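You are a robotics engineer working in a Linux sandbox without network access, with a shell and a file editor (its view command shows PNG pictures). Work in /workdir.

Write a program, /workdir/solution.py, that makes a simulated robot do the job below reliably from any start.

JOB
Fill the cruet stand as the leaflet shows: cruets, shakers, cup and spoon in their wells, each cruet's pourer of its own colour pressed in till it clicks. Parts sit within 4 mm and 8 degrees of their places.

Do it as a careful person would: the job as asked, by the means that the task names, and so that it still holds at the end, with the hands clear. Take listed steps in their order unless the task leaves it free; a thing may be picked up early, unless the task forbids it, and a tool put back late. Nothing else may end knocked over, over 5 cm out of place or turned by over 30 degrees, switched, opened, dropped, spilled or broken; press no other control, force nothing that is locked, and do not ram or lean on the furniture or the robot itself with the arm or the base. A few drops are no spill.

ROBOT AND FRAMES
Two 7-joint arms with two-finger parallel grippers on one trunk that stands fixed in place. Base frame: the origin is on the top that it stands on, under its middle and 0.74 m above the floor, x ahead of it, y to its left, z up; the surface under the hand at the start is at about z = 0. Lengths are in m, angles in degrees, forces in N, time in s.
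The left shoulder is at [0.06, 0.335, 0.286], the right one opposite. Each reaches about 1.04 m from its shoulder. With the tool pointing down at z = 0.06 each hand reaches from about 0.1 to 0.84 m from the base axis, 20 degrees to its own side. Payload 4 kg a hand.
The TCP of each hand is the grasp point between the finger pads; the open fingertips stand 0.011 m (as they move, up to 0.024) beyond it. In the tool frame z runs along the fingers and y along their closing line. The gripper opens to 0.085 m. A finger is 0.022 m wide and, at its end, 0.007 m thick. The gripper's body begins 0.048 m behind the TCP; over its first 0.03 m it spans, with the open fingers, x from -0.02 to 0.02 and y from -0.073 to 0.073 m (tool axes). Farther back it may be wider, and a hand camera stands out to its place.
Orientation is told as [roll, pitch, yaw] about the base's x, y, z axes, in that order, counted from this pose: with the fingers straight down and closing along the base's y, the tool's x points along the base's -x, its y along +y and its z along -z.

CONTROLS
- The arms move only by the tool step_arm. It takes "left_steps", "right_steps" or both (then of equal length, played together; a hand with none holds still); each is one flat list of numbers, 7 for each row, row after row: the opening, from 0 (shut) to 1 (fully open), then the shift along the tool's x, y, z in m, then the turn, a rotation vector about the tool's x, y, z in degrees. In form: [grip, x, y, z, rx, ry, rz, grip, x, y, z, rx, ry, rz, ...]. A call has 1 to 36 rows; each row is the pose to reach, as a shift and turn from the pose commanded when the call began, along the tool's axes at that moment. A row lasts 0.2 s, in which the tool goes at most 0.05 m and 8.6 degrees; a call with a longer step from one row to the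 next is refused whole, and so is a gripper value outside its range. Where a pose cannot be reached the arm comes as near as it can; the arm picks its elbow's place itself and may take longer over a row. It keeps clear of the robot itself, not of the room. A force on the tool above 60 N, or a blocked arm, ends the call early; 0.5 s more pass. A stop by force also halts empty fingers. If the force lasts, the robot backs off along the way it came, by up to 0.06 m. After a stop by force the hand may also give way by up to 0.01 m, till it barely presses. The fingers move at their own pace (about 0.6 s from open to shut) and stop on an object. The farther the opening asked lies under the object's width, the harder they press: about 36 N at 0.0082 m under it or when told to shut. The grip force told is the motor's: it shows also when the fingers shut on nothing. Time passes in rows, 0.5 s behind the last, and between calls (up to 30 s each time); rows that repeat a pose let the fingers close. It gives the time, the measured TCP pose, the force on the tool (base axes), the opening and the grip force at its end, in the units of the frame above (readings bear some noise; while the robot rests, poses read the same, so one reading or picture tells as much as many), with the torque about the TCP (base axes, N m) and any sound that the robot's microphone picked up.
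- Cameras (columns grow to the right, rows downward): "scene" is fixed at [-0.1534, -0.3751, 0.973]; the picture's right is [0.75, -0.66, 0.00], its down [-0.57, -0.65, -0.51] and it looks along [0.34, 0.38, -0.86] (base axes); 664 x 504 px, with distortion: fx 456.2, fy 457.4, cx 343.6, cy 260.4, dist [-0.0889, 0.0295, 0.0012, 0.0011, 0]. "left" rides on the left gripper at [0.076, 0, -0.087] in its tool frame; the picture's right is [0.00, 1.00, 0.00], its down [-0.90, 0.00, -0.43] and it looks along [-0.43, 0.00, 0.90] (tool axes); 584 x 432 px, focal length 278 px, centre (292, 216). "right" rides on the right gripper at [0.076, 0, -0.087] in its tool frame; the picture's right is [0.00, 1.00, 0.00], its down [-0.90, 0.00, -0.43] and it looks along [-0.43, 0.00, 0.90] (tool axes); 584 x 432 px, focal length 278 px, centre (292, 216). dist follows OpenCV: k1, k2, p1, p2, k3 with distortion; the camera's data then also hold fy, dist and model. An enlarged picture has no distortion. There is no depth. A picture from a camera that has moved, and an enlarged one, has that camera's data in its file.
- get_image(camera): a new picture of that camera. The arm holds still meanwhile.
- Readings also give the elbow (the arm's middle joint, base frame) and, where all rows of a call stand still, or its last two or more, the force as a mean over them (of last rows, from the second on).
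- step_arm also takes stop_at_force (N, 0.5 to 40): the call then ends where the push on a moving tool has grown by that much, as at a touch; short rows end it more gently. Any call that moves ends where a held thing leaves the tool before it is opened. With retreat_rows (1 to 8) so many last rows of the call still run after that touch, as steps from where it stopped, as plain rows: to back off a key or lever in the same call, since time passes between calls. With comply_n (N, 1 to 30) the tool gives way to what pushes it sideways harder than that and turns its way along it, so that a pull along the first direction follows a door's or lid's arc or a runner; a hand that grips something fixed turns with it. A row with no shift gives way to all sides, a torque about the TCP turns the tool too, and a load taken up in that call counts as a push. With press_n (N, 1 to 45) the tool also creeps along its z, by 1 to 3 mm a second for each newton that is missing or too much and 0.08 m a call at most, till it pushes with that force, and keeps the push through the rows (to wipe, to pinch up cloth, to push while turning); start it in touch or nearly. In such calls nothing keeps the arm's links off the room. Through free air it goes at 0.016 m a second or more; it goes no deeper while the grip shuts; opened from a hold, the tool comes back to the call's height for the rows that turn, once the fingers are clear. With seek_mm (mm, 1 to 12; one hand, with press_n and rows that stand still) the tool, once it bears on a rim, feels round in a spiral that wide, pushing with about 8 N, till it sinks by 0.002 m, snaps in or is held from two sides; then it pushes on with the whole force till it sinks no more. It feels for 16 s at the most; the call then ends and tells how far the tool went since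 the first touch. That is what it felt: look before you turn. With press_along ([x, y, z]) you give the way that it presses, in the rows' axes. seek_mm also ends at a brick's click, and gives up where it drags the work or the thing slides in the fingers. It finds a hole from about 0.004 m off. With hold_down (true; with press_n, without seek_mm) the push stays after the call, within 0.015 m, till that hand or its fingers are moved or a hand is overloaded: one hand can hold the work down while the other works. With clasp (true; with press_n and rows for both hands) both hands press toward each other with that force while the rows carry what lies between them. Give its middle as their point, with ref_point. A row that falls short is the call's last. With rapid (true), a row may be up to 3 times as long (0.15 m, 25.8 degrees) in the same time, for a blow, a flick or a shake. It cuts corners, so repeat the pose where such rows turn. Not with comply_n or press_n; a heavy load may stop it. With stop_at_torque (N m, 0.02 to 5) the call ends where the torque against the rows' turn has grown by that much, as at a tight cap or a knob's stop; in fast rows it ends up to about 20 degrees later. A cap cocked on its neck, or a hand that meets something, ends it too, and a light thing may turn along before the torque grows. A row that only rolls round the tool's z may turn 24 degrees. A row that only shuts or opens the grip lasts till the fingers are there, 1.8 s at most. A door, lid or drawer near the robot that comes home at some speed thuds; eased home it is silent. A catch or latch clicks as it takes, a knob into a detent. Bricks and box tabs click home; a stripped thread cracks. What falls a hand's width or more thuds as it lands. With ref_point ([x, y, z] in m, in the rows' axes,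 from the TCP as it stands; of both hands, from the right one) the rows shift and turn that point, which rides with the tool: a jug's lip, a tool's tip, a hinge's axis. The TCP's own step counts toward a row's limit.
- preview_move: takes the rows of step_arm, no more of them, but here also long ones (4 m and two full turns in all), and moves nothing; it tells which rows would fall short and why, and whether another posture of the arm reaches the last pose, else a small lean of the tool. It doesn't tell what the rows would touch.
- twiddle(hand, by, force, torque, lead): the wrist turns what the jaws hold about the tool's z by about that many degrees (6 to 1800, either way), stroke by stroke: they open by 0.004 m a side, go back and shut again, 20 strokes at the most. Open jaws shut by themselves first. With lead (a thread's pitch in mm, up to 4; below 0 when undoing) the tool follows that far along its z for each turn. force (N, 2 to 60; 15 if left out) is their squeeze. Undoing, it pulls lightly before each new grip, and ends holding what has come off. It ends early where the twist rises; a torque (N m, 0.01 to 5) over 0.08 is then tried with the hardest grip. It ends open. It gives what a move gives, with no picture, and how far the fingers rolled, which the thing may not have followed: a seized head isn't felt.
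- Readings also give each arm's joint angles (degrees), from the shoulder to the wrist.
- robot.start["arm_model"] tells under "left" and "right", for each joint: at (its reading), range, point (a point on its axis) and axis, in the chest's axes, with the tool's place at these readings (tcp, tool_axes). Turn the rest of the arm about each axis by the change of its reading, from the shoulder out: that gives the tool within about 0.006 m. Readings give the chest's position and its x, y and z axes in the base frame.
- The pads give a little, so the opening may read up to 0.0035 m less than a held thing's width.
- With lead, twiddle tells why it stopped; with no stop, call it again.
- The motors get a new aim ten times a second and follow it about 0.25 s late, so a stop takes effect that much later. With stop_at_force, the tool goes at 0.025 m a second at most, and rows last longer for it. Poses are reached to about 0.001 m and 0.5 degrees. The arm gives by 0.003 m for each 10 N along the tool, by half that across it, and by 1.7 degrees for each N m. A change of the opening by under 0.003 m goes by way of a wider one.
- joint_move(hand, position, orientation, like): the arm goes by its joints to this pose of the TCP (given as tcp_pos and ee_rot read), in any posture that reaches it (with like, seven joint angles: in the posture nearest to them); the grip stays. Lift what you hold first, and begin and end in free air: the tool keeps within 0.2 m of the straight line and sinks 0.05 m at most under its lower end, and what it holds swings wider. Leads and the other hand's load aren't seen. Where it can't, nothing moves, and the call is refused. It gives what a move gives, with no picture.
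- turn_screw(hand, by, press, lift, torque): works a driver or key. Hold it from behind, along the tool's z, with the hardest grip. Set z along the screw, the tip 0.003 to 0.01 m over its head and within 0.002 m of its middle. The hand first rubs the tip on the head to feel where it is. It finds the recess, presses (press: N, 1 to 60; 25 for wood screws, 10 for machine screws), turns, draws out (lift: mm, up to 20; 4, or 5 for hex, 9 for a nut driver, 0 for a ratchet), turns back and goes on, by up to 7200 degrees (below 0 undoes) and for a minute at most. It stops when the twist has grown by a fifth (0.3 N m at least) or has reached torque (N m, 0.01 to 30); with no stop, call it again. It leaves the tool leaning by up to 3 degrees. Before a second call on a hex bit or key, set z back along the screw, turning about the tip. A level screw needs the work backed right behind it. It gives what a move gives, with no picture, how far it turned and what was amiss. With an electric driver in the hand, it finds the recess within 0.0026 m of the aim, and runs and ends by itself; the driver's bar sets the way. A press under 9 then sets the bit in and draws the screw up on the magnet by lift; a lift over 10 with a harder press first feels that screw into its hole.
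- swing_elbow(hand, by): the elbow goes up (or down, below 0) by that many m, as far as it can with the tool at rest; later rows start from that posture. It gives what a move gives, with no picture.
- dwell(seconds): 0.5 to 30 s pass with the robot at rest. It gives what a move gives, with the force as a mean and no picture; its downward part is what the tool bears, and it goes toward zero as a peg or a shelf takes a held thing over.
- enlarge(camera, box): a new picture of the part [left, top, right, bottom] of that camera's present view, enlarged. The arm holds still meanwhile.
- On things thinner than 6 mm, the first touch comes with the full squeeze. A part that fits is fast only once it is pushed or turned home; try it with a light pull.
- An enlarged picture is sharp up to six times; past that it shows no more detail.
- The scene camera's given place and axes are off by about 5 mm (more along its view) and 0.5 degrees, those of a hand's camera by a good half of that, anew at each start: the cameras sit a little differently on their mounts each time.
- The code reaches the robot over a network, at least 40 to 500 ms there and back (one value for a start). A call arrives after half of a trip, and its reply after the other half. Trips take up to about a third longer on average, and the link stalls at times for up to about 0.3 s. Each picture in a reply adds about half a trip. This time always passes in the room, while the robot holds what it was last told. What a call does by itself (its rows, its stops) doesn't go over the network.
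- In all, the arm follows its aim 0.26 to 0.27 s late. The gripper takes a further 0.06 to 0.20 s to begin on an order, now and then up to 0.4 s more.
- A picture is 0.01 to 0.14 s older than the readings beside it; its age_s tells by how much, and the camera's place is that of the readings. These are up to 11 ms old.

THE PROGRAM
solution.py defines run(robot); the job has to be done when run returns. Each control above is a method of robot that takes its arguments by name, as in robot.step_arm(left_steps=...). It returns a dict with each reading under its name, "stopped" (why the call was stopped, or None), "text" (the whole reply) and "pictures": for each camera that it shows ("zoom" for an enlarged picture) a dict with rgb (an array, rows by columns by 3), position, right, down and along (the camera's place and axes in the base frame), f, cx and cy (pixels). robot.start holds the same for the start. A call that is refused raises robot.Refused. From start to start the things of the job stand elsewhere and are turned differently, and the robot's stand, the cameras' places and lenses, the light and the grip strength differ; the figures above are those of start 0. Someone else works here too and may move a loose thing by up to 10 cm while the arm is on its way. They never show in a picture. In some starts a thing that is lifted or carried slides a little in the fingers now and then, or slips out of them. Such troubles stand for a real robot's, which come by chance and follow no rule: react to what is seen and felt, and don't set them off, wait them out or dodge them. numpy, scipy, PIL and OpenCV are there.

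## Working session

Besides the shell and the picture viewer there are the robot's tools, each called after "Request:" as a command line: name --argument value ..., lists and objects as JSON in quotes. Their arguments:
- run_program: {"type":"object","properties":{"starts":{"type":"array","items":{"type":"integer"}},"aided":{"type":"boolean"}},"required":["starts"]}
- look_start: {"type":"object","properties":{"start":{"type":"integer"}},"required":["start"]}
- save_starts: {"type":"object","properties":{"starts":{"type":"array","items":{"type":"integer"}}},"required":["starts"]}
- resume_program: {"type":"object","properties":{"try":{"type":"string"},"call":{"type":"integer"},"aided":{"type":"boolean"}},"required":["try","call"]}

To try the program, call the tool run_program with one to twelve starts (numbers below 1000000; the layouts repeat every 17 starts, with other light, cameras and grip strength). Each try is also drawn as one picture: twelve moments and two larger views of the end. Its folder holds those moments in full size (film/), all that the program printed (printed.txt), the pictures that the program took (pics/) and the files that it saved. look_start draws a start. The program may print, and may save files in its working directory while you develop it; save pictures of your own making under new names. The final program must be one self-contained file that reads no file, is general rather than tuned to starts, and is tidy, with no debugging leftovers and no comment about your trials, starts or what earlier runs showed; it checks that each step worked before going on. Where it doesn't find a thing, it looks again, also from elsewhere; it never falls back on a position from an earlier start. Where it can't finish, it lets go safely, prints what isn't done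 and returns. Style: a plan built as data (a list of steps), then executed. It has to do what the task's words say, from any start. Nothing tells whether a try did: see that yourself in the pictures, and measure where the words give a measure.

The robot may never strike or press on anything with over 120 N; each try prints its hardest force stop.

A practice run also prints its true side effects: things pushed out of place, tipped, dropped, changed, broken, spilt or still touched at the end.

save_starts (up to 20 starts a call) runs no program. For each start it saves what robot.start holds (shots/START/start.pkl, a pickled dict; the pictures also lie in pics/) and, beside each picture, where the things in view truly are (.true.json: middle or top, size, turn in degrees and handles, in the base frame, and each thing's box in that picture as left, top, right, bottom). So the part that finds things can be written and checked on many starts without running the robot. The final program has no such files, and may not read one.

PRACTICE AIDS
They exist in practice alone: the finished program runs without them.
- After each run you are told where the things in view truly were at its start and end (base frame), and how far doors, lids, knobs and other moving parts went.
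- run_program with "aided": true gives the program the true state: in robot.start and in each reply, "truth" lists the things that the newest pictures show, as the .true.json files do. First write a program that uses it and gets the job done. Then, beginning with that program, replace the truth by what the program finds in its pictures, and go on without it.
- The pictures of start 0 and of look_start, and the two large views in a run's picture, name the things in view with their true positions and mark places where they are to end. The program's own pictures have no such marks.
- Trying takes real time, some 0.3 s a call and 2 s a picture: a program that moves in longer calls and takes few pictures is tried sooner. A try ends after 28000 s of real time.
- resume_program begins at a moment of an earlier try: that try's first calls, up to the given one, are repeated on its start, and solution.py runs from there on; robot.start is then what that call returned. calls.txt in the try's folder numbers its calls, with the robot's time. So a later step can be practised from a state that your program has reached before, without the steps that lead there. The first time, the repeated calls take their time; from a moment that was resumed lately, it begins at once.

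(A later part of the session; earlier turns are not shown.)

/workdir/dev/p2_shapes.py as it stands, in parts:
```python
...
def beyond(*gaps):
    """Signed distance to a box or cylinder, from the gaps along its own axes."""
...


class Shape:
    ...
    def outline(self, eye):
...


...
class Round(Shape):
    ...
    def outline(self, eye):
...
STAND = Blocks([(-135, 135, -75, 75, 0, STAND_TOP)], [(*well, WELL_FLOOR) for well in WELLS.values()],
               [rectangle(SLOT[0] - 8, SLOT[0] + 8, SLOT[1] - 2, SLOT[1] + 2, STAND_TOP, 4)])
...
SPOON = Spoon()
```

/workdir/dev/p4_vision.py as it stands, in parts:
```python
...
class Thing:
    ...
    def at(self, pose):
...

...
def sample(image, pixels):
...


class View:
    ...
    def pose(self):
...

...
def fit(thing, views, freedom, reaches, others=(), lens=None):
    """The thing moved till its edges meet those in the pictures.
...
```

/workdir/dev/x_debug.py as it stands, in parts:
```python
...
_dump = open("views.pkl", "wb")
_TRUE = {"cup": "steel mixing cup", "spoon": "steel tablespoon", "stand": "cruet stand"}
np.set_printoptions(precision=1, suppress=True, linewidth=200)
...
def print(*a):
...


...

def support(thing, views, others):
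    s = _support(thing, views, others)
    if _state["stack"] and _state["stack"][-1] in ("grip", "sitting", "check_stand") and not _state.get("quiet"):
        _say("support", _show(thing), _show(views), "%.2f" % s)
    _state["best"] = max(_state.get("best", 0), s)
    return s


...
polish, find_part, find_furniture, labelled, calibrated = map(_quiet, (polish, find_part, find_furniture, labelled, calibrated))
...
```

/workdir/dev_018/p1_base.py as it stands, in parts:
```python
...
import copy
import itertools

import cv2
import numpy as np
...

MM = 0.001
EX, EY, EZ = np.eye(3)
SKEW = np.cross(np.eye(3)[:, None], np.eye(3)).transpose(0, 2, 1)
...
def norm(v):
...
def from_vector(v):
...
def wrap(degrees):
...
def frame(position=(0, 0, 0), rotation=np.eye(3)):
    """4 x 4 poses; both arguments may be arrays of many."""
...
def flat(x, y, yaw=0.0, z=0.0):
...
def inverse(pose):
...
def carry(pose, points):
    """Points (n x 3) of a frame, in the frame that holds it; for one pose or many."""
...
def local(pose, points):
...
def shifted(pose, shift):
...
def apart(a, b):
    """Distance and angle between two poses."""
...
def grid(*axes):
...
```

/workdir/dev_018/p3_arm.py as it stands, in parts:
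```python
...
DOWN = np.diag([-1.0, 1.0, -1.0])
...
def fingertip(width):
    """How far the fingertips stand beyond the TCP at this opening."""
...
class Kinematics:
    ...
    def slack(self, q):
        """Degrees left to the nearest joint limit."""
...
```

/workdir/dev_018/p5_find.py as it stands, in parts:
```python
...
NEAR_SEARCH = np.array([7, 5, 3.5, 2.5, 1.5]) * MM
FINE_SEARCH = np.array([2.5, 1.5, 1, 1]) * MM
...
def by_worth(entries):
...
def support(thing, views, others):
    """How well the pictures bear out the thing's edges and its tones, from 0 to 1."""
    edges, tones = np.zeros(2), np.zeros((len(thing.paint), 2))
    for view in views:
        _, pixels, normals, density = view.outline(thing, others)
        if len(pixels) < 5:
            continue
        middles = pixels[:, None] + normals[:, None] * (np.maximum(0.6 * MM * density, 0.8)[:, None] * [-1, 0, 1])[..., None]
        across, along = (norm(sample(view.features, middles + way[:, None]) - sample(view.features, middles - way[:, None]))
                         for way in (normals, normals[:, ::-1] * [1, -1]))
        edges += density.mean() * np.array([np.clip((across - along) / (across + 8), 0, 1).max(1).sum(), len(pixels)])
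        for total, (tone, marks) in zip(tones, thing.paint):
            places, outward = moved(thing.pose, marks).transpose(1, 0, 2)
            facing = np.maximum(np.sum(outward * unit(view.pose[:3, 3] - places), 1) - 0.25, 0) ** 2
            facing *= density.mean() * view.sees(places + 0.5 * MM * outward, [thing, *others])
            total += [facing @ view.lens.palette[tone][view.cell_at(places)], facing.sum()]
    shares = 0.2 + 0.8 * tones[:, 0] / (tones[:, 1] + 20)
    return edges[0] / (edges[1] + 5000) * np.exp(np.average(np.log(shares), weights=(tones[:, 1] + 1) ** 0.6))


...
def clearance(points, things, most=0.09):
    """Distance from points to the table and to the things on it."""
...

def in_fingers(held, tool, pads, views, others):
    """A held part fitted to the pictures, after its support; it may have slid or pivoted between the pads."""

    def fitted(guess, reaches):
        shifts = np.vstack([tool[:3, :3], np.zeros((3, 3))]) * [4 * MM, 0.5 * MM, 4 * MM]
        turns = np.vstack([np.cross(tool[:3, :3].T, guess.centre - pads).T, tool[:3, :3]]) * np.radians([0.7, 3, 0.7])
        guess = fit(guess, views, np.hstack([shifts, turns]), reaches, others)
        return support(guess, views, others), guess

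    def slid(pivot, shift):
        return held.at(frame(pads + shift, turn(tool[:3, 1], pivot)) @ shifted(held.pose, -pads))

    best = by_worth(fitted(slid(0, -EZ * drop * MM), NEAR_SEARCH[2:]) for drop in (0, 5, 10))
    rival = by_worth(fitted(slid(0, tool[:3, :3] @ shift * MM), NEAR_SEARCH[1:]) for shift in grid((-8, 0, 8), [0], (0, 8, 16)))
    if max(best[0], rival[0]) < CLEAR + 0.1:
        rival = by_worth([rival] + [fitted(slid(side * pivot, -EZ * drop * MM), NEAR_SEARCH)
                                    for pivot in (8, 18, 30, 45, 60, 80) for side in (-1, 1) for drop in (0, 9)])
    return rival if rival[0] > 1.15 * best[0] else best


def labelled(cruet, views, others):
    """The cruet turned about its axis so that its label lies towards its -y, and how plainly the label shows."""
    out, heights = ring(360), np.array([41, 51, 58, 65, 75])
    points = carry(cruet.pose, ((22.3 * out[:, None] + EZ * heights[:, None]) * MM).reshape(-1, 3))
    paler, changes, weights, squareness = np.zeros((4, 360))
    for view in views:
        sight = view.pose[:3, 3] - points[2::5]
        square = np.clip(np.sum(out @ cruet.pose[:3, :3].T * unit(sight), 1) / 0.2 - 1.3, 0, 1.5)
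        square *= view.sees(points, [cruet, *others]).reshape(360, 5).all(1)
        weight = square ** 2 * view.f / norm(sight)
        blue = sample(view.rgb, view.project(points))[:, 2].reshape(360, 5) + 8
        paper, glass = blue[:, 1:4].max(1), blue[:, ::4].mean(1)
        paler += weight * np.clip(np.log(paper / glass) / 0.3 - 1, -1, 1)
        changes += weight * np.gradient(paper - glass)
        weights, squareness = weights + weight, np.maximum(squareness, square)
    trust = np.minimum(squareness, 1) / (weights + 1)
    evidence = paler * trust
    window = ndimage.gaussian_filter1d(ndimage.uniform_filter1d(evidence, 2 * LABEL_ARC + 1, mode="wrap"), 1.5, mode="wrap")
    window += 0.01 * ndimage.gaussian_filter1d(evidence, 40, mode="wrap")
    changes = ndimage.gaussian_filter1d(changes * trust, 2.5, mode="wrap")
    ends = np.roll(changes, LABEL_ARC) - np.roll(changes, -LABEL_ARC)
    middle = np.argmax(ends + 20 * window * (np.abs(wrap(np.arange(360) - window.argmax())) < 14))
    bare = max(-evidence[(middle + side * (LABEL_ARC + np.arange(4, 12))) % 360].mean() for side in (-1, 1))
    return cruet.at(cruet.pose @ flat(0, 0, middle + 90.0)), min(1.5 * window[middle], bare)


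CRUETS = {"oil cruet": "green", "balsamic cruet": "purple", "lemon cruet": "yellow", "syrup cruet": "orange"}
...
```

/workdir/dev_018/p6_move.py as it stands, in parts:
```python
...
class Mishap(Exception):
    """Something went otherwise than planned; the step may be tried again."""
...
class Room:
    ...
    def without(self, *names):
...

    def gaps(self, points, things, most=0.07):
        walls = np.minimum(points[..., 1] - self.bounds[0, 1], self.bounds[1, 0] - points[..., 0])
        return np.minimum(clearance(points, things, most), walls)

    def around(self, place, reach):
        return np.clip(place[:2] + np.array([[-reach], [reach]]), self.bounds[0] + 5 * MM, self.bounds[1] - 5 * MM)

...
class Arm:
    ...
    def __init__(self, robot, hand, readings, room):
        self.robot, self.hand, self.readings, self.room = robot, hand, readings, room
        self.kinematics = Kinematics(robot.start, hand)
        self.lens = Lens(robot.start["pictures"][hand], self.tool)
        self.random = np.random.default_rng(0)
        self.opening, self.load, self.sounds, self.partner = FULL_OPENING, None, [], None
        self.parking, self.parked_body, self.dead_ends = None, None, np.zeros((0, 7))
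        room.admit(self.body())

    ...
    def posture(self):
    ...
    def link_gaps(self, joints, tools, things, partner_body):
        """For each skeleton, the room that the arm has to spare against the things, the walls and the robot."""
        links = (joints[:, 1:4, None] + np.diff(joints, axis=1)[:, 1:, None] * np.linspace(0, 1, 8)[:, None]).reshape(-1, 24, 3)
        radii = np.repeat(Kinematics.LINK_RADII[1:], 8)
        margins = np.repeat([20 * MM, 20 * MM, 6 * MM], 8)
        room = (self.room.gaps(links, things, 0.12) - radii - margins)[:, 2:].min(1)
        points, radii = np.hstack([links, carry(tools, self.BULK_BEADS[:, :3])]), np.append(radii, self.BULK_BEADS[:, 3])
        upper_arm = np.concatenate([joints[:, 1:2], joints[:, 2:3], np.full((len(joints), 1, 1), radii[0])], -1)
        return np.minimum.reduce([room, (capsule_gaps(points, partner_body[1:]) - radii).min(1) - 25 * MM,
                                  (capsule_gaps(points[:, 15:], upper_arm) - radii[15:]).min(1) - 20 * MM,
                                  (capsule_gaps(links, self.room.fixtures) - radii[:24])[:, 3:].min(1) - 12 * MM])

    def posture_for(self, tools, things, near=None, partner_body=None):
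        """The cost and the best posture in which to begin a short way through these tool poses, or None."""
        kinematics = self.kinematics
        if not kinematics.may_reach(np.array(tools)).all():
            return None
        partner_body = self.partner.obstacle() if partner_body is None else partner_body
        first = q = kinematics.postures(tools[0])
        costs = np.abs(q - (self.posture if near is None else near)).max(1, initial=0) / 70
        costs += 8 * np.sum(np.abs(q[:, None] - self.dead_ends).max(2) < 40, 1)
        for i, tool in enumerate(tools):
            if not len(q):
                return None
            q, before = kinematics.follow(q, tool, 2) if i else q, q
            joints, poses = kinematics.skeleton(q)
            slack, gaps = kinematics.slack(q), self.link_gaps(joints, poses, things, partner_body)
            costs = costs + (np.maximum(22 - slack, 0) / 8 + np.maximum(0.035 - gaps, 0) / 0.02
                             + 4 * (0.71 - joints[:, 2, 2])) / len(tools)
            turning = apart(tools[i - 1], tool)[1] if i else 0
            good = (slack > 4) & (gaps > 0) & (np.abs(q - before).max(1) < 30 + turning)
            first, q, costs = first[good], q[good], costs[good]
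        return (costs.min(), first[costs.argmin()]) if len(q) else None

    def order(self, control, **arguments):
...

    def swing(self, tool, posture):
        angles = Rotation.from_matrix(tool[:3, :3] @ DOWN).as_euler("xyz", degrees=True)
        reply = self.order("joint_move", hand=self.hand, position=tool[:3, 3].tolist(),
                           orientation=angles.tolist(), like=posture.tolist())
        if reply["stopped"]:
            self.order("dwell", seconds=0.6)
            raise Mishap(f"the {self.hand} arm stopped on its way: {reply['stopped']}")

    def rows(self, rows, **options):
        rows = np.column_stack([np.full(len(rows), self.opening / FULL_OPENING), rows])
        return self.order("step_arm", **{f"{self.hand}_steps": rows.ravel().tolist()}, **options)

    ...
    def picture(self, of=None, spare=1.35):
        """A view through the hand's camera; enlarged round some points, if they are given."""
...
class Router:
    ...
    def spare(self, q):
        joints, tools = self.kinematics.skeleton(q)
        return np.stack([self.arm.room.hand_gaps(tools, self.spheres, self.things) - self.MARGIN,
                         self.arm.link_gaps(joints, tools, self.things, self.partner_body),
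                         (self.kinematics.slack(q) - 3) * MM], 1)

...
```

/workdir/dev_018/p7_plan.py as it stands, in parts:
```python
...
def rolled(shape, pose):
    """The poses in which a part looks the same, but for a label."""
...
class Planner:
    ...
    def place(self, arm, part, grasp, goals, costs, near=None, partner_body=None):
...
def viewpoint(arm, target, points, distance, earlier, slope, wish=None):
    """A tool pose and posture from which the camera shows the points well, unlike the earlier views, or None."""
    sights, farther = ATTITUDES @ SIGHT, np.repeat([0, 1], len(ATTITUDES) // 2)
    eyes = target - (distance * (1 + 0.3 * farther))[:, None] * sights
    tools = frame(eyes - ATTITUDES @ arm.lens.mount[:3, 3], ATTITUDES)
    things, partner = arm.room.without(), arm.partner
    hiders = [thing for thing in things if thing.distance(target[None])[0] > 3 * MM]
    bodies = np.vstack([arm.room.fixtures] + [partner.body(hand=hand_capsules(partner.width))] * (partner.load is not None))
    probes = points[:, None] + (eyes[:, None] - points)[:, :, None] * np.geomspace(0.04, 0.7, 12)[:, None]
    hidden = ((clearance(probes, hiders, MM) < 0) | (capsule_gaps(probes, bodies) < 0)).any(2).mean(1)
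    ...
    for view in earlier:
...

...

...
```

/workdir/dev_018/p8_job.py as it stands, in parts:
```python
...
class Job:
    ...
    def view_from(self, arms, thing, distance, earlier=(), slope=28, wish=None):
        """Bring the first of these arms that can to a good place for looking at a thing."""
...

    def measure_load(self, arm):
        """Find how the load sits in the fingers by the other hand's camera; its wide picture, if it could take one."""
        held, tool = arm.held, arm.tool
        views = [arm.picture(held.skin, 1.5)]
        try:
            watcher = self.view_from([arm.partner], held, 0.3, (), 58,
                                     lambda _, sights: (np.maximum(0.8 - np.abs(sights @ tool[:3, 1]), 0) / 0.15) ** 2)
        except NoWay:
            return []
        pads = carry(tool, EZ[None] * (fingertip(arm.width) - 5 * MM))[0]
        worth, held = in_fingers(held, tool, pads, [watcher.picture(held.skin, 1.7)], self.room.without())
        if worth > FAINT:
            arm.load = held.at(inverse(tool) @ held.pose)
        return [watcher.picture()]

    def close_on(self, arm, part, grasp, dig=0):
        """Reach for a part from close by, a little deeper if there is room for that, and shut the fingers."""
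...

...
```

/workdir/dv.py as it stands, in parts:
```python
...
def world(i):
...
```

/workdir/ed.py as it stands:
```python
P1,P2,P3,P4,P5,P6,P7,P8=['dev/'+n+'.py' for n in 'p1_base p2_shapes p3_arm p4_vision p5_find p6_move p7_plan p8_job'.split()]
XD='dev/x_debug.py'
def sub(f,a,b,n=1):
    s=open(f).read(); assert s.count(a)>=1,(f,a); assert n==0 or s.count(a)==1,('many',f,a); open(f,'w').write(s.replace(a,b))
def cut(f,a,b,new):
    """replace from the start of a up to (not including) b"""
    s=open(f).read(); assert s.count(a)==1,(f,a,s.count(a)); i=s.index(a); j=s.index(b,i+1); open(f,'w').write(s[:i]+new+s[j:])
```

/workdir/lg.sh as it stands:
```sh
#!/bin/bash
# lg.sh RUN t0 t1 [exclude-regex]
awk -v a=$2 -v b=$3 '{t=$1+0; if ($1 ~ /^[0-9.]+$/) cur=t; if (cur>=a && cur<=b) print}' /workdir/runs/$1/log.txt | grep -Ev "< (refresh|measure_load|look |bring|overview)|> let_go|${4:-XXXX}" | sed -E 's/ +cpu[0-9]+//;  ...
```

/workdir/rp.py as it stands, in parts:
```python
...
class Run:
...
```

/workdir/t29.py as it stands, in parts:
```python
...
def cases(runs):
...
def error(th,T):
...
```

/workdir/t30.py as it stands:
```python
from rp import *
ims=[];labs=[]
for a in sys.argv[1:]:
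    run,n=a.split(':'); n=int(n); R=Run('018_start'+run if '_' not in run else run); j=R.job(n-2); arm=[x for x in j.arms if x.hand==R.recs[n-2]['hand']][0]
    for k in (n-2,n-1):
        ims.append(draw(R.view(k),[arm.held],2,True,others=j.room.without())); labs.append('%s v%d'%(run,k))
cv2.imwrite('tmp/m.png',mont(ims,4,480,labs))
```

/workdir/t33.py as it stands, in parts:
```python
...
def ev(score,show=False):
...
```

```bash
cd /workdir && python t30.py 3:188 3:197 3:213 12:212; W=200 ./lg.sh 018_start3 1300 1480 "support|polish" | head -60
```

```text
1313.0 load v167 best 0.36 moved [0.1 0.2 0.8] 0.3deg w57.3 cup@[189. 101. 93.] err[0.5 -0.4 1. ] tilt 0/1 yaw -26/52.0 
1313.0 < check_stand [v167] = None
1313.0 > lower left P[187. 101. 14.] 0.02
1321.9 call 811 {f5} [185.4 96.6 72.6] F [-0.1, 0.3, -0.4] w57.3 STOP touch
1321.9 < lower = True
1326.8 < put = True
1326.8 < sitting cup = cup@[188. 101. 43.] err[0.1 -0.7 1.5] tilt 1/0 yaw -26/53.0
1326.8 > seat [spoon]
1326.8 > bring spoon False
1326.8 > look spoon
1353.6 < way spoon@[379. -241. 16.] err[-0.3 -1. 0.2] tilt 8/82 yaw 1/1.0 = Pick(right c10.0 slant30 w14 z81 restNone)
1353.6 > grip spoon@[379. -241. 16.] err[-0.3 -1. 0.2] tilt 8/82 yaw 1/1.0 Pick(right c10.0 slant30 w14 z81 restNone) [v170,v171,v172,v173]
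1370.0 PRINT the spoon may have been moved
1370.0 > free_hands
1373.1 call 841 {f15} [378.5 -188.9 108.6] F [0.1, 0.6, -0.2] w26.0 
1373.1 > bring spoon False
1373.1 > look spoon
1382.7 < way spoon@[379. -241. 16.] err[-0.4 -1. 0.4] tilt 8/82 yaw 1/1.0 = Pick(right c9.3 slant30 w14 z81 restNone)
1382.7 > grip spoon@[379. -241. 16.] err[-0.4 -1. 0.4] tilt 8/82 yaw 1/1.0 Pick(right c9.3 slant30 w14 z81 restNone) [v175,v176,v177,v178]
1398.3 call 859 {f5} [379.1 -226.4 39. ] F [-0.1, -0.6, -0.1] w26.0 
1401.4 call 860 {f2.5} [377.9 -230.8 35.4] F [-0.1, 1.3, 0.5] w26.0 STOP touch
1403.6 < close_on right = None
1406.9 call 863 {f15} [378. -231. 84.8] F [0.1, -0.5, -0.5] w14.0 
1406.9 > put right None
1406.9 < choose_place right = [Place(c3.2 [198. 34. 14.] yaw-86),[stand]]
1429.1 load v182 best 0.28 moved [5. 0.2 -9.6] 29.4deg w14.0 spoon@[210. 34. 119.] err[4. 0.3 -9.7] tilt 61/0 yaw -86/-86.0 
1429.1 < check_stand [v182] = None
1429.1 < choose_place right = [Place(c2.8 [400. -25. 1.] yaw0),[]]
1450.7 < search = [.,.,.,.,.,.,.]
1463.3 load v185 best 0.28 moved [0. 8.1 6.2] 33.1deg w14.0 spoon@[400. 48. 60.] err[0. 2.8 -2.5] tilt 41/53 yaw -0/0.0 
1463.3 < choose_place right = [Place(c2.4 [199. 34. 14.] yaw-86),[stand]]
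1463.3 < search = [.,.,.,.,.,.,.,.,.]
```

View /workdir/tmp/m.png

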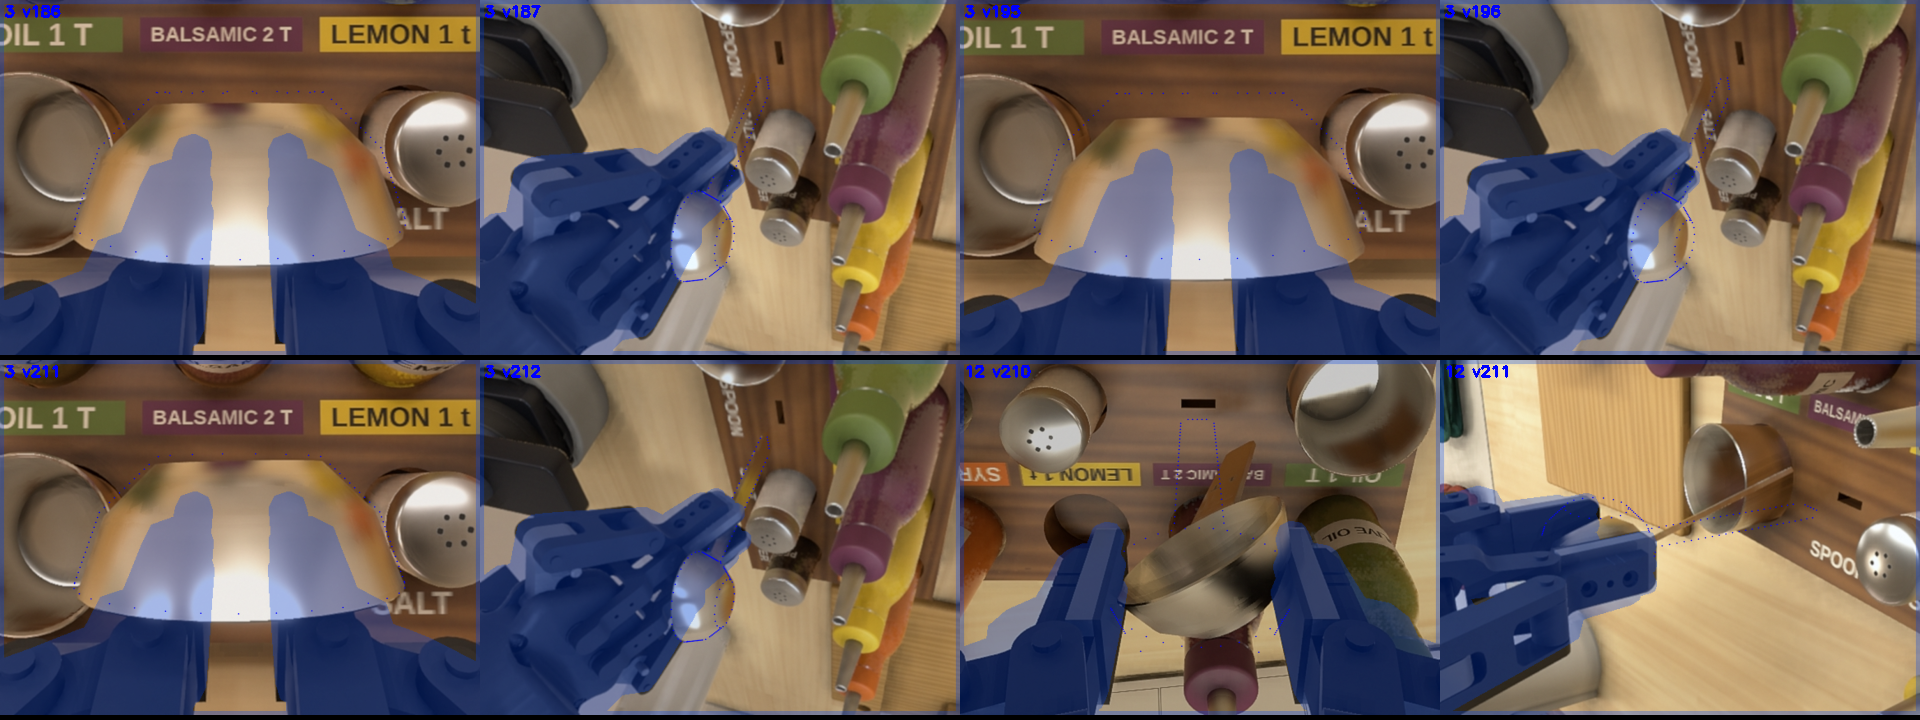

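```bash
cd /workdir && cat >> t33.py <<'E'
print('---- edges only')
res=[]
for K,a,b,m in itertools.product((5,30,100),(0.02,.05,.1,.15,.2),(.05,.1,.2,.3),(0,0.3,0.6,1)):
    def sc(r,d):
        q=sum(x[0] for x in r['st']); n=sum(x[1] for x in r['st']); e=q/(n+K)+1e-9; tone=r['sup']/(q/(n+3)+1e-9)+1e-9
        return np.log(e)+m*np.log(tone)-a*np.log1p(r['move']/2)-b*np.log1p(r['rot']/2)
    res.append((ev(sc)[0],K,a,b,m,ev(sc)[1]))
for r in sorted(res,key=lambda r:(r[0],r[5].sum()))[:12]: print(r)
_,K,a,b,m,_=sorted(res,key=lambda r:(r[0],r[5].sum()))[0]; ev(sc,True)
print('real slides:')
for d in D:
    if d['pred'][0]>3: r=max(d['rows'],key=lambda r:sc(r,d)); s=d['rows'][0]; print(d['run'][-3:],d['n'],d['name'][:4],'%.0f>%.1f'%(d['pred'][0],r['err'][0]),'margin %.2f'%(sc(r,d)-sc(s,d)),end='; ')
E
python t33.py | sed -n '/edges only/,$p'; for s in 0 1 2 3 4 6 7 9 13; do echo -n "$s: "; awk '/> bring spoon/{f=1} f&&/> lower.*0.02/{n=0} f&&/2.5.*STOP touch/{n++} f&&/< lower/{printf "%d%s ", n, substr($5,1,1)}' runs/018_start$s/log.txt; echo; done
```

```text
---- edges only
(np.int64(4), 100, 0.1, 0.05, 0, array([0.84, 0.5 ]))
(np.int64(4), 100, 0.15, 0.1, 0, array([0.84, 0.51]))
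(np.int64(4), 100, 0.2, 0.05, 0, array([0.84, 0.51]))
(np.int64(4), 5, 0.02, 0.1, 0, array([0.85, 0.51]))
(np.int64(4), 5, 0.15, 0.1, 0, array([0.84, 0.52]))
(np.int64(4), 5, 0.2, 0.1, 0, array([0.84, 0.52]))
(np.int64(4), 30, 0.02, 0.1, 0, array([0.85, 0.51]))
(np.int64(4), 30, 0.1, 0.05, 0.3, array([0.85, 0.51]))
(np.int64(4), 30, 0.15, 0.05, 0, array([0.84, 0.52]))
(np.int64(4), 30, 0.15, 0.1, 0, array([0.84, 0.52]))
(np.int64(4), 30, 0.2, 0.1, 0, array([0.85, 0.51]))
(np.int64(4), 100, 0.02, 0.1, 0, array([0.85, 0.51]))
_start3 188 spoon pred e4.7 t2.8 | still e3.2 t2.5 sup0.14 [(34, 85), (44, 132)] mv2 r1 | best still e3.2 t2.5 sup0.14 [(34, 85), (44, 132)] mv2 r1
_start3 191 spoon pred e11.0 t24.1 | pivot e3.5 t4.4 sup0.11 [(32, 85), (42, 96)] mv4 r29 | best pivot e3.5 t4.4 sup0.11 [(32, 85), (42, 96)] mv4 r29
_start3 194 spoon pred e5.4 t3.8 | still e3.6 t3.0 sup0.15 [(35, 85), (45, 132)] mv2 r1 | best still e3.6 t3.0 sup0.15 [(35, 85), (45, 132)] mv2 r1
start12 212 spoon pred e11.9 t14.9 | pivot e17.7 t4.0 sup0.20 [(37, 111), (21, 110)] mv4 r19 | best roll e3.4 t5.0 sup0.12 [(19, 102), (27, 99)] mv4 r32
real slides:
rt0 89 yell 4>0.3 margin 0.04; rt2 182 spoo 13>0.6 margin 0.79; rt3 79 gree 8>1.1 margin 0.46; rt3 185 spoo 11>0.3 margin 1.33; rt3 188 spoo 5>3.2 margin 0.00; rt3 191 spoo 11>3.5 margin 1.19; rt3 194 spoo 5>3.6 margin 0.00; rt3 197 spoo 7>1.3 margin 0.20; rt3 200 spoo 8>0.7 margin 0.41; rt3 226 spoo 8>1.5 margin 0.24; rt3 229 spoo 7>0.3 margin 0.44; rt9 92 gree 7>1.2 margin 0.64; rt9 95 gree 7>0.4 margin 0.22; rt9 160 pepp 4>1.3 margin 0.20; t12 59 oil  3>0.7 margin 0.20; t12 209 spoo 8>0.6 margin 0.79; t12 212 spoo 12>17.7 margin 0.43; 0: 
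1: 1T 
2: 3T 
3: 11F 11F 1T 11F 11F 
4: 0T 5T 
6: 
7: 3T 
9: 0T 
13: 1T 
```

```bash
cd /workdir && python - <<'E'
from ed import *
cut(P5,'def support(thing, views, others):','        for total, (tone, marks) in zip','''def edge_marks(thing, view, others):
    """For each point of the thing's outline: how plainly an edge shows there (0 to 1), and pixels per metre."""
    _, pixels, normals, density = view.outline(thing, others)
    if len(pixels) < 5:
        return np.zeros((2, 0))
    offsets = np.maximum(0.6 * MM * density, 0.8)[:, None] * [-1, 0, 1]
    middles = pixels[:, None] + normals[:, None] * offsets[..., None]
    across, along = (norm(sample(view.features, middles + way[:, None]) - sample(view.features, middles - way[:, None]))
                     for way in (normals, normals[:, ::-1] * [1, -1]))
    return np.clip((across - along) / (across + 8), 0, 1).max(1), density


def support(thing, views, others):
    """How well the pictures bear out the thing's edges and its tones, from 0 to 1."""
    edges, tones = np.zeros(2), np.zeros((len(thing.paint), 2))
    for view in views:
        plainness, density = edge_marks(thing, view, others)
        if not len(density):
            continue
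        edges += density.mean() * np.array([plainness.sum(), len(density)])
''')
cut(P5,'def in_fingers(','def labelled(','''def in_fingers(held, tool, pads, views, others):
    """A held part fitted to the pictures: it may have slid or pivoted between the pads, and a bowl may have rolled."""
    by_bowl = held.shape is SPOON and local(held.pose, pads)[2] > 0.095
    shifts = np.vstack([tool[:3, :3], np.zeros((3, 3))]) * [4 * MM, (1.5 if by_bowl else 0.5) * MM, 4 * MM]
    spins = np.radians([6, 4, 6] if by_bowl else [0.7, 2.5, 0.7])

    def fitted(guess, spin, shift, reaches=NEAR_SEARCH[1:]):
        guess = guess.at(frame(pads + shift, from_vector(np.radians(spin))) @ shifted(guess.pose, -pads))
        turns = np.vstack([np.cross(tool[:3, :3].T, guess.centre - pads).T, tool[:3, :3]]) * spins
        guess = fit(guess, views, np.hstack([shifts, turns]), reaches, others)
        marks = np.concatenate([edge_marks(guess, view, others)[0] for view in views])
        slide, pivot = norm(local(guess.pose, pads) - local(held.pose, pads)), apart(guess.pose, held.pose)[1]
        return marks.sum() / (len(marks) + 30) / (1 + slide / (2 * MM)) ** 0.1 / (1 + pivot / 2) ** 0.08, guess

    axis, drops = tool[:3, 1], -EZ * MM * np.array([[0], [5], [10]])
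    guesses = [(0 * axis, shift) for shift in (*drops, *grid((-8, 0, 8), [0], (0, 8, 16)) @ tool[:3, :3].T * MM)]
    guesses += [(side * pivot * axis, drop) for pivot in (8, 18, 30, 45, 60, 80) for side in (-1, 1) for drop in drops[::2]]
    if by_bowl:
        guesses += [(held.pose[:3, :3] @ spin, 0) for spin in grid((-8, 0, 8), (-12, 0, 12), (-30, -15, 0, 15, 30))]
    best = by_worth([fitted(held, 0 * axis, 0, FINE_SEARCH)] + [fitted(held, *guess) for guess in guesses])
    return by_worth([best] + [fitted(best[1], pivot * axis, drop - drops[1], NEAR_SEARCH[2:])
                              for pivot in (-3, 0, 3) for drop in drops])[1]


''')
sub(P7,'np.geomspace(0.04, 0.7, 12)','np.geomspace(0.015, 0.7, 16)')
cut(P8,'    def measure_load(self, arm):','    def close_on(','''    def measure_load(self, arm):
        """Find how the load sits in the fingers by both hands' cameras; the other hand's wide pictures."""
        held, tool = arm.held, arm.tool
        close, wide = [arm.picture(held.skin, 1.6)], []
        for _ in range(2 if held.shape is SPOON else 1):
            with contextlib.suppress(NoWay):
                watcher = self.view_from([arm.partner], held, 0.3, close, 55,
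                                         lambda _, sights: ((np.abs(sights @ tool[:3, 1]) - 0.6) / 0.25) ** 2)
                close.append(watcher.picture(held.skin, 1.7))
                wide.append(watcher.picture())
        pads = carry(tool, EZ[None] * (fingertip(arm.width) - 5 * MM))[0]
        held = in_fingers(held, tool, pads, close, self.room.without())
        arm.load = held.at(inverse(tool) @ held.pose)
        return wide

''')
E
cat > t34.py <<'E'
from t29 import *
E=[]
for run,n,R,j,arm,T,piv in cases(sys.argv[1:]):
    held,tool=arm.held,arm.tool; pads=carry(tool,EZ[None]*(fingertip(arm.width)-5*MM))[0]
    t0=time.process_time(); f=in_fingers(held,tool,pads,[R.view(n-2),R.view(n-1)],j.room.without()); e=error(f,T); E.append((*e,time.process_time()-t0))
    if e[0]>2 or e[1]>2.5: print(run[-7:],n,held.name[:6],'pred e%.1f t%.1f'%error(held,T),'e%.1f t%.1f'%e)
print(np.mean(np.minimum(E,5),0))
E
export OMP_NUM_THREADS=1; (python t34.py 018_start{0,1,2,3,4} & python t34.py 018_start{6,7,9,12,13}; wait); grep "read_labels =" runs/018_start*/log.txt | sed -E 's/ +/ /g; s/runs.018_//; s/.log.txt//;s/< read_labels = None//' | cut -c1-120; grep -n "labelled" runs/018_start1/log.txt | awk '$2>590 && $2<930' | sed -E 's/ +/ /g' | cut -c1-150 | head -30
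```

```text
_start6 138 purple pred e1.9 t0.1 e2.1 t1.1
start12 212 spoon pred e11.9 t14.9 e3.1 t0.2
[0.79 0.44 0.37]
_start2 182 spoon pred e13.3 t10.8 e11.8 t2.5
_start3 188 spoon pred e4.7 t2.8 e2.0 t1.4
_start3 194 spoon pred e5.4 t3.8 e4.1 t3.9
[0.85 0.51 0.4 ]
179: 600.7 labelled [v62,v63,v64,v65] [oil cruet@[176. -59. 72.] err[ 0.5 0.4 -0.7] tilt 0/0 yaw -0/0.0,0.48]
182: 600.7 labelled [v62,v63,v64,v65] [balsamic cruet@[242. -58. 73.] err[ 0.1 -0.2 -0.3] tilt 0/0 yaw -71/-71.0,0.66]
185: 600.7 labelled [v62,v63,v64,v65] [lemon cruet@[311. -56. 73.] err[ 0.2 -0.6 0.2] tilt 0/0 yaw 31/31.0,-0.00]
188: 600.7 labelled [v62,v63,v64,v65] [syrup cruet@[377. -53. 72.] err[ 0. -0. -0.6] tilt 0/0 yaw -32/2.0,-0.03]
275: 835.3 labelled [v96,v97,v98,v99] [oil cruet@[175. -59. 73.] err[ 0.4 -0.3 -0.2] tilt 0/0 yaw 1/0.0,0.43]
278: 835.3 labelled [v96,v97,v98,v99] [balsamic cruet@[242. -58. 73.] err[ 0.3 -0.9 -0.2] tilt 0/0 yaw 2/2.0,0.75]
281: 835.3 labelled [v96,v97,v98,v99] [lemon cruet@[309. -56. 73.] err[ 0.1 -0.1 -0.1] tilt 1/0 yaw 2/1.0,0.15]
284: 835.3 labelled [v96,v97,v98,v99] [syrup cruet@[377. -53. 72.] err[ 0.1 0.2 -0.8] tilt 0/0 yaw 34/35.0,0.86]
318: 915.1 labelled [v110,v111,v112,v113] [oil cruet@[175. -59. 72.] err[ 0.4 0.5 -0.6] tilt 0/0 yaw -0/0.0,0.36]
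321: 915.1 labelled [v110,v111,v112,v113] [balsamic cruet@[242. -58. 73.] err[ 0.4 -0.7 -0.2] tilt 0/0 yaw 3/2.0,0.73]
324: 915.1 labelled [v110,v111,v112,v113] [lemon cruet@[309. -56. 73.] err[0.3 0.2 0.3] tilt 1/0 yaw 2/1.0,0.26]
327: 915.1 labelled [v110,v111,v112,v113] [syrup cruet@[377. -54. 72.] err[ 0. -0.7 -1. ] tilt 1/0 yaw -37/2.0,-0.00]
```

```bash
cd /workdir && python rp.py 018_start1 111 113 97 99 -; cat t26.py | head -30
```

```text
from rp import *
import re
# label estimates against the truth, on the recorded views; cached cases
if not glob.glob('tmp/labels.pkl'):
    C=[]
    for name in ['017_start%d'%i for i in (0,3,4,6,7,9,12,14)]+['016_start0','016_start5']:
        R=Run(name)
        for l in open(R.dir+'/log.txt'):
            m=re.search(r'labelled \[(.*?)\] \[(\w+ cruet)',l)
            if not m: continue
            ns=[int(x) for x in re.findall(r'\d+',m[1])]; ns=list(range(ns[0],ns[-1]+1)); n=ns[-1]
            if n+1>=len(R.recs) or len([c for c in C if c[0]==name])>26: continue
            j=R.job(n+1); T=R.recs[n]['truth'][m[2]]
            if m[2] not in j.things or norm(j.things[m[2]].centre-T['centre'])>0.004 or T['tilt']>10: continue
            C.append((name,ns,m[2],{k:t.pose for k,t in j.things.items()},T['yaw'],'read_labels' in R.recs[n]['stack']))
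    pickle.dump(C,open('tmp/labels.pkl','wb'))
C=pickle.load(open('tmp/labels.pkl','rb')); runs={}; f,p=all_things(); AL={t.name:t for t in f+p}; rows=[]
for name,ns,c,poses,yaw,seated in C:
    if name not in runs: runs={name:Run(name)}
    V=[runs[name].view(n) for n in ns]; th={k:AL[k].at(v) for k,v in poses.items()}
    k,pl=labelled(th[c],V,[t for n,t in th.items() if n!=c]); rows.append((pl,wrap(heading(k.pose)-yaw),name[4:],ns[0],c[:3],seated))
rows.sort(reverse=True); a=np.array([r[:2] for r in rows])
for lo,hi in ((0.8,9),(0.6,0.8),(0.4,0.6),(0.2,0.4),(-9,0.2)):
    e=np.abs(a[(a[:,0]>lo)&(a[:,0]<=hi),1]); print(lo,len(e),np.round(np.percentile(e,[50,90,100])) if len(e) else '')
print(['%.2f %.0f %s v%d %s %s'%r for r in rows if abs(r[1])>3.5 and r[0]>0.2])
```

View /workdir/tmp/m.png

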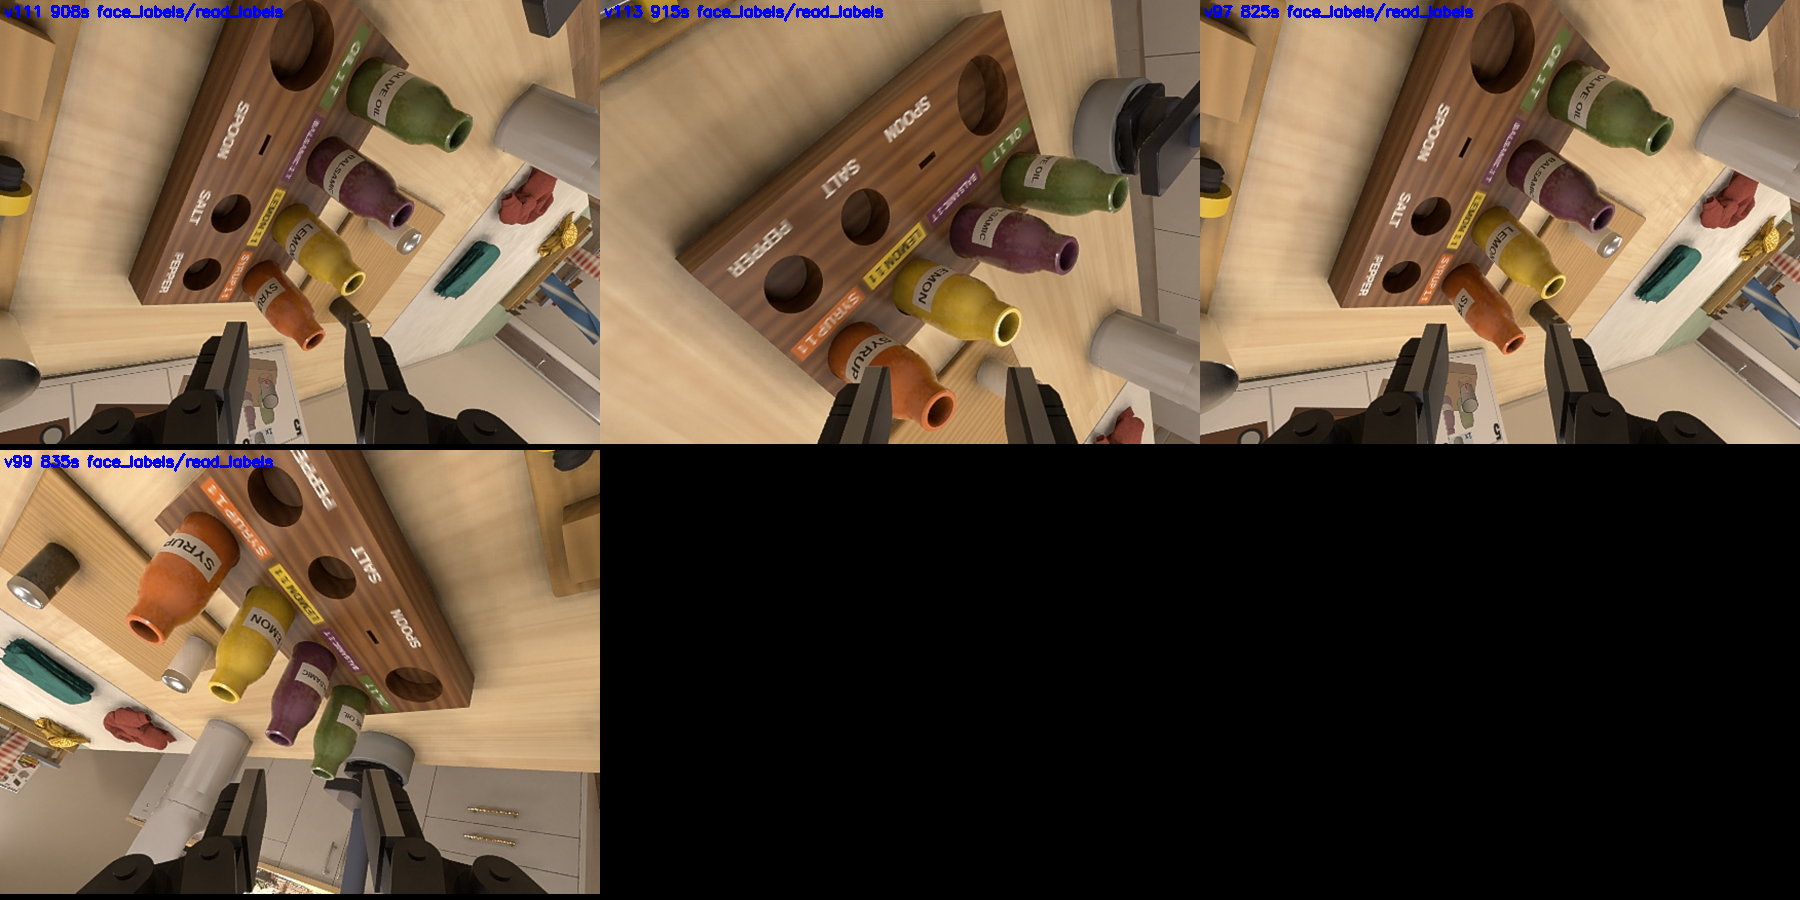

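```bash
cd /workdir && cat > t35.py <<'E'
from rp import *
for s in sys.argv[1:]:
    R=Run(s); last={}
    out=[]
    for r in R.recs:
        T=r['truth']; st=T.get('cruet stand')
        if not st: continue
        P=flat(*st['centre'][:2],st['yaw'])
        k=(round(st['centre'][0]*500),round(st['centre'][1]*500))
        if last.get('st',k)!=k: out.append('%.0fs STAND %s'%(r['clock'],np.round(np.subtract(k,last['st'])*2)))
        last['st']=k
        for n in CRUETS:
            if n in r['seated'] and n in T:
                y=round(wrap(T[n]['yaw']-st['yaw']))
                if n in last and abs(last[n]-y)>1: out.append('%.0fs %s %d>%d (%s)'%(r['clock'],n[:3],last[n],y,'/'.join(r['stack'][-2:])))
                if n not in last or abs(last[n]-y)>1: last[n]=y
            else: last.pop(n,None)
    print(s,'; '.join(out))
E
python t35.py 018_start{0,1,2,3,4,6,7,9,12,13} | cut -c1-700
```

```text
018_start0 
018_start1 
018_start2 
018_start3 
018_start4 
018_start6 534s STAND [-2 -2]
018_start7 
018_start9 
018_start12 1512s syr 4>6 (hand_over/measure_load); 1558s STAND [ 12 -68]; 1558s oil -3>-6 (put/measure_load); 1558s bal -1>2 (put/measure_load); 1558s syr 6>11 (put/measure_load)
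018_start13 1344s lem -1>-3 (bring/look)
```

```bash
cd /workdir && python - <<'E'
from ed import *
sub(P1,'import itertools\n','import itertools\nimport warnings\n')
sub(P1,'MM = 0.001\n','warnings.filterwarnings("ignore", "Gimbal lock")\nMM = 0.001\n')
# walls, neighbour table
cut(P6,'    def gaps(self, points, things, most=0.07):','    def around(','''    def wall_gaps(self, points):
        return np.minimum(points[..., 1] - self.bounds[0, 1], self.bounds[1, 0] - points[..., 0])

    def gaps(self, points, things, most=0.07):
        """Distance to the things, to the walls, and to whatever may lie beyond the table's left end."""
        next_table = beyond(self.bounds[1, 1] - points[..., 1], points[..., 2] - 0.09)
        return np.minimum.reduce([clearance(points, things, most), self.wall_gaps(points), next_table])

''')
sub(P6,'''        room = (self.room.gaps(links, things, 0.12) - radii - margins)[:, 2:].min(1)
''','''        room = np.minimum(self.room.gaps(links, things, 0.12), self.room.wall_gaps(links) - 22 * MM) - radii - margins
''')
sub(P6,'return np.minimum.reduce([room, (capsule_gaps','return np.minimum.reduce([room[:, 2:].min(1), (capsule_gaps')
cut(P6,'    def swing(self, tool, posture):','    def rows(','''    def swing(self, tool, posture, may_return=True):
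        """One move by the joints; an arm that meets something goes back to where it began."""
        angles, before = Rotation.from_matrix(tool[:3, :3] @ DOWN).as_euler("xyz", degrees=True), (self.tool, self.posture)
        reply = self.order("joint_move", hand=self.hand, position=tool[:3, 3].tolist(),
                           orientation=angles.tolist(), like=posture.tolist())
        if reply["stopped"] and may_return:
            self.dead_ends = np.vstack([self.dead_ends, posture])
            self.room.bumps = np.vstack([self.room.bumps, self.posture + 0.2 * (posture - self.posture)])
            self.swing(*before, may_return=False)
            raise Mishap(f"the {self.hand} arm was stopped on its way")

''')
E
grep -n "bumps" dev/*.py | head; sed -n 118,145p dev/p3_arm.py; python - <<'E'
from dv import *
room,arms,parts=world(2); print(arms[1].kinematics.limits.T)
E
```

```text
dev/p6_move.py:202:            self.room.bumps = np.vstack([self.room.bumps, self.posture + 0.2 * (posture - self.posture)])
        return (span > 0.25) & (span < self.upper + self.fore - 0.012)

    def postures(self, goal, swings=np.arange(-75, 76, 15)):
        """All postures for one tool pose, with the elbow swung by these angles from the top."""
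        if not self.may_reach(goal):
            return np.zeros((0, 7))
        wrist = goal[:3, 3] - self.hand * goal[:3, 2] - self.shoulder
        span, along = norm(wrist), unit(wrist)
        foot = (self.upper ** 2 - self.fore ** 2 + span ** 2) / (2 * span)
        top = unit(EZ - along[2] * along) * np.sqrt(self.upper ** 2 - foot ** 2)
        elbow = foot * along + turn(along, swings) @ top

        def aim(direction, side):
            return (np.degrees(np.arctan2(side * direction[:, 1], side * direction[:, 0])),
                    side * angle(direction, EZ))

        found = []
        for shoulder_side in (1, -1):
            q1, q2 = aim(elbow, shoulder_side)
            spin = turn(EZ, q1) @ turn(EY, q2)
            q3, q4 = aim(np.einsum("nji,nj->ni", spin, wrist - elbow), 1)
            left = np.swapaxes(spin @ turn(EZ, q3) @ turn(EY, q4), 1, 2) @ goal[:3, :3] @ self.upright[:3, :3].T
            q5, q6 = aim(left[:, :, 2], self.signs[5])
            q7 = aim(left[:, 2] * [-1, 1, 1], self.signs[5])[0]
            found.append(np.stack([q1, q2, q3, q4, q5, q6, q7], 1) * self.signs)
        q = np.vstack(found)
        q = self.follow(q[self.slack(q) > 0], goal, 2)
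        return q[(self.slack(q) > 3) & (norm(self.forward(q)[2][:, :3, 3] - goal[:3, 3]) < MM)]
[[-175. -126. -175.    2. -175.    6. -175.]
 [ 175.  126.  175.  145.  175.  117.  175.]]
```

```bash
cd /workdir && diff -rq dev dev_018; python - <<'E'
from ed import *
sub(P6,'''            self.dead_ends = np.vstack([self.dead_ends, posture])
            self.room.bumps = np.vstack([self.room.bumps, self.posture + 0.2 * (posture - self.posture)])
''','''            self.bumps = np.vstack([self.bumps, self.posture])
''')
sub(P6,'''        self.parking, self.parked_body, self.dead_ends = None, None, np.zeros((0, 7))
''','''        self.parking = self.parked_body = None
        self.dead_ends = self.bumps = np.zeros((0, 7))
''')
sub(P6,'''                         (self.kinematics.slack(q) - 3) * MM], 1)''','''                         (self.kinematics.slack(q) - 3) * MM,
                         (np.abs(q[:, None] - self.arm.bumps).max(2).min(1, initial=99) - 12) * MM], 1)''')
sub(P6,'''np.abs(q[:, None] - self.dead_ends).max(2) < 40, 1)''','''np.abs(q[:, None] - np.vstack([self.dead_ends, self.bumps])).max(2) < 40, 1)''')
E
grep -n "bumps\|dead_ends" dev/p*.py
```

```text
Files dev/p1_base.py and dev_018/p1_base.py differ
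Files dev/p2_shapes.py and dev_018/p2_shapes.py differ
Files dev/p4_vision.py and dev_018/p4_vision.py differ
Files dev/p5_find.py and dev_018/p5_find.py differ
Files dev/p6_move.py and dev_018/p6_move.py differ
Files dev/p7_plan.py and dev_018/p7_plan.py differ
Files dev/p8_job.py and dev_018/p8_job.py differ
Files dev/x_debug.py and dev_018/x_debug.py differ
dev/p6_move.py:79:        self.dead_ends = self.bumps = np.zeros((0, 7))
dev/p6_move.py:151:        costs += 8 * np.sum(np.abs(q[:, None] - np.vstack([self.dead_ends, self.bumps])).max(2) < 40, 1)
dev/p6_move.py:193:        self.dead_ends = np.vstack([self.dead_ends, posture])
dev/p6_move.py:202:            self.bumps = np.vstack([self.bumps, self.posture])
dev/p6_move.py:276:                         (np.abs(q[:, None] - self.arm.bumps).max(2).min(1, initial=99) - 12) * MM], 1)
```

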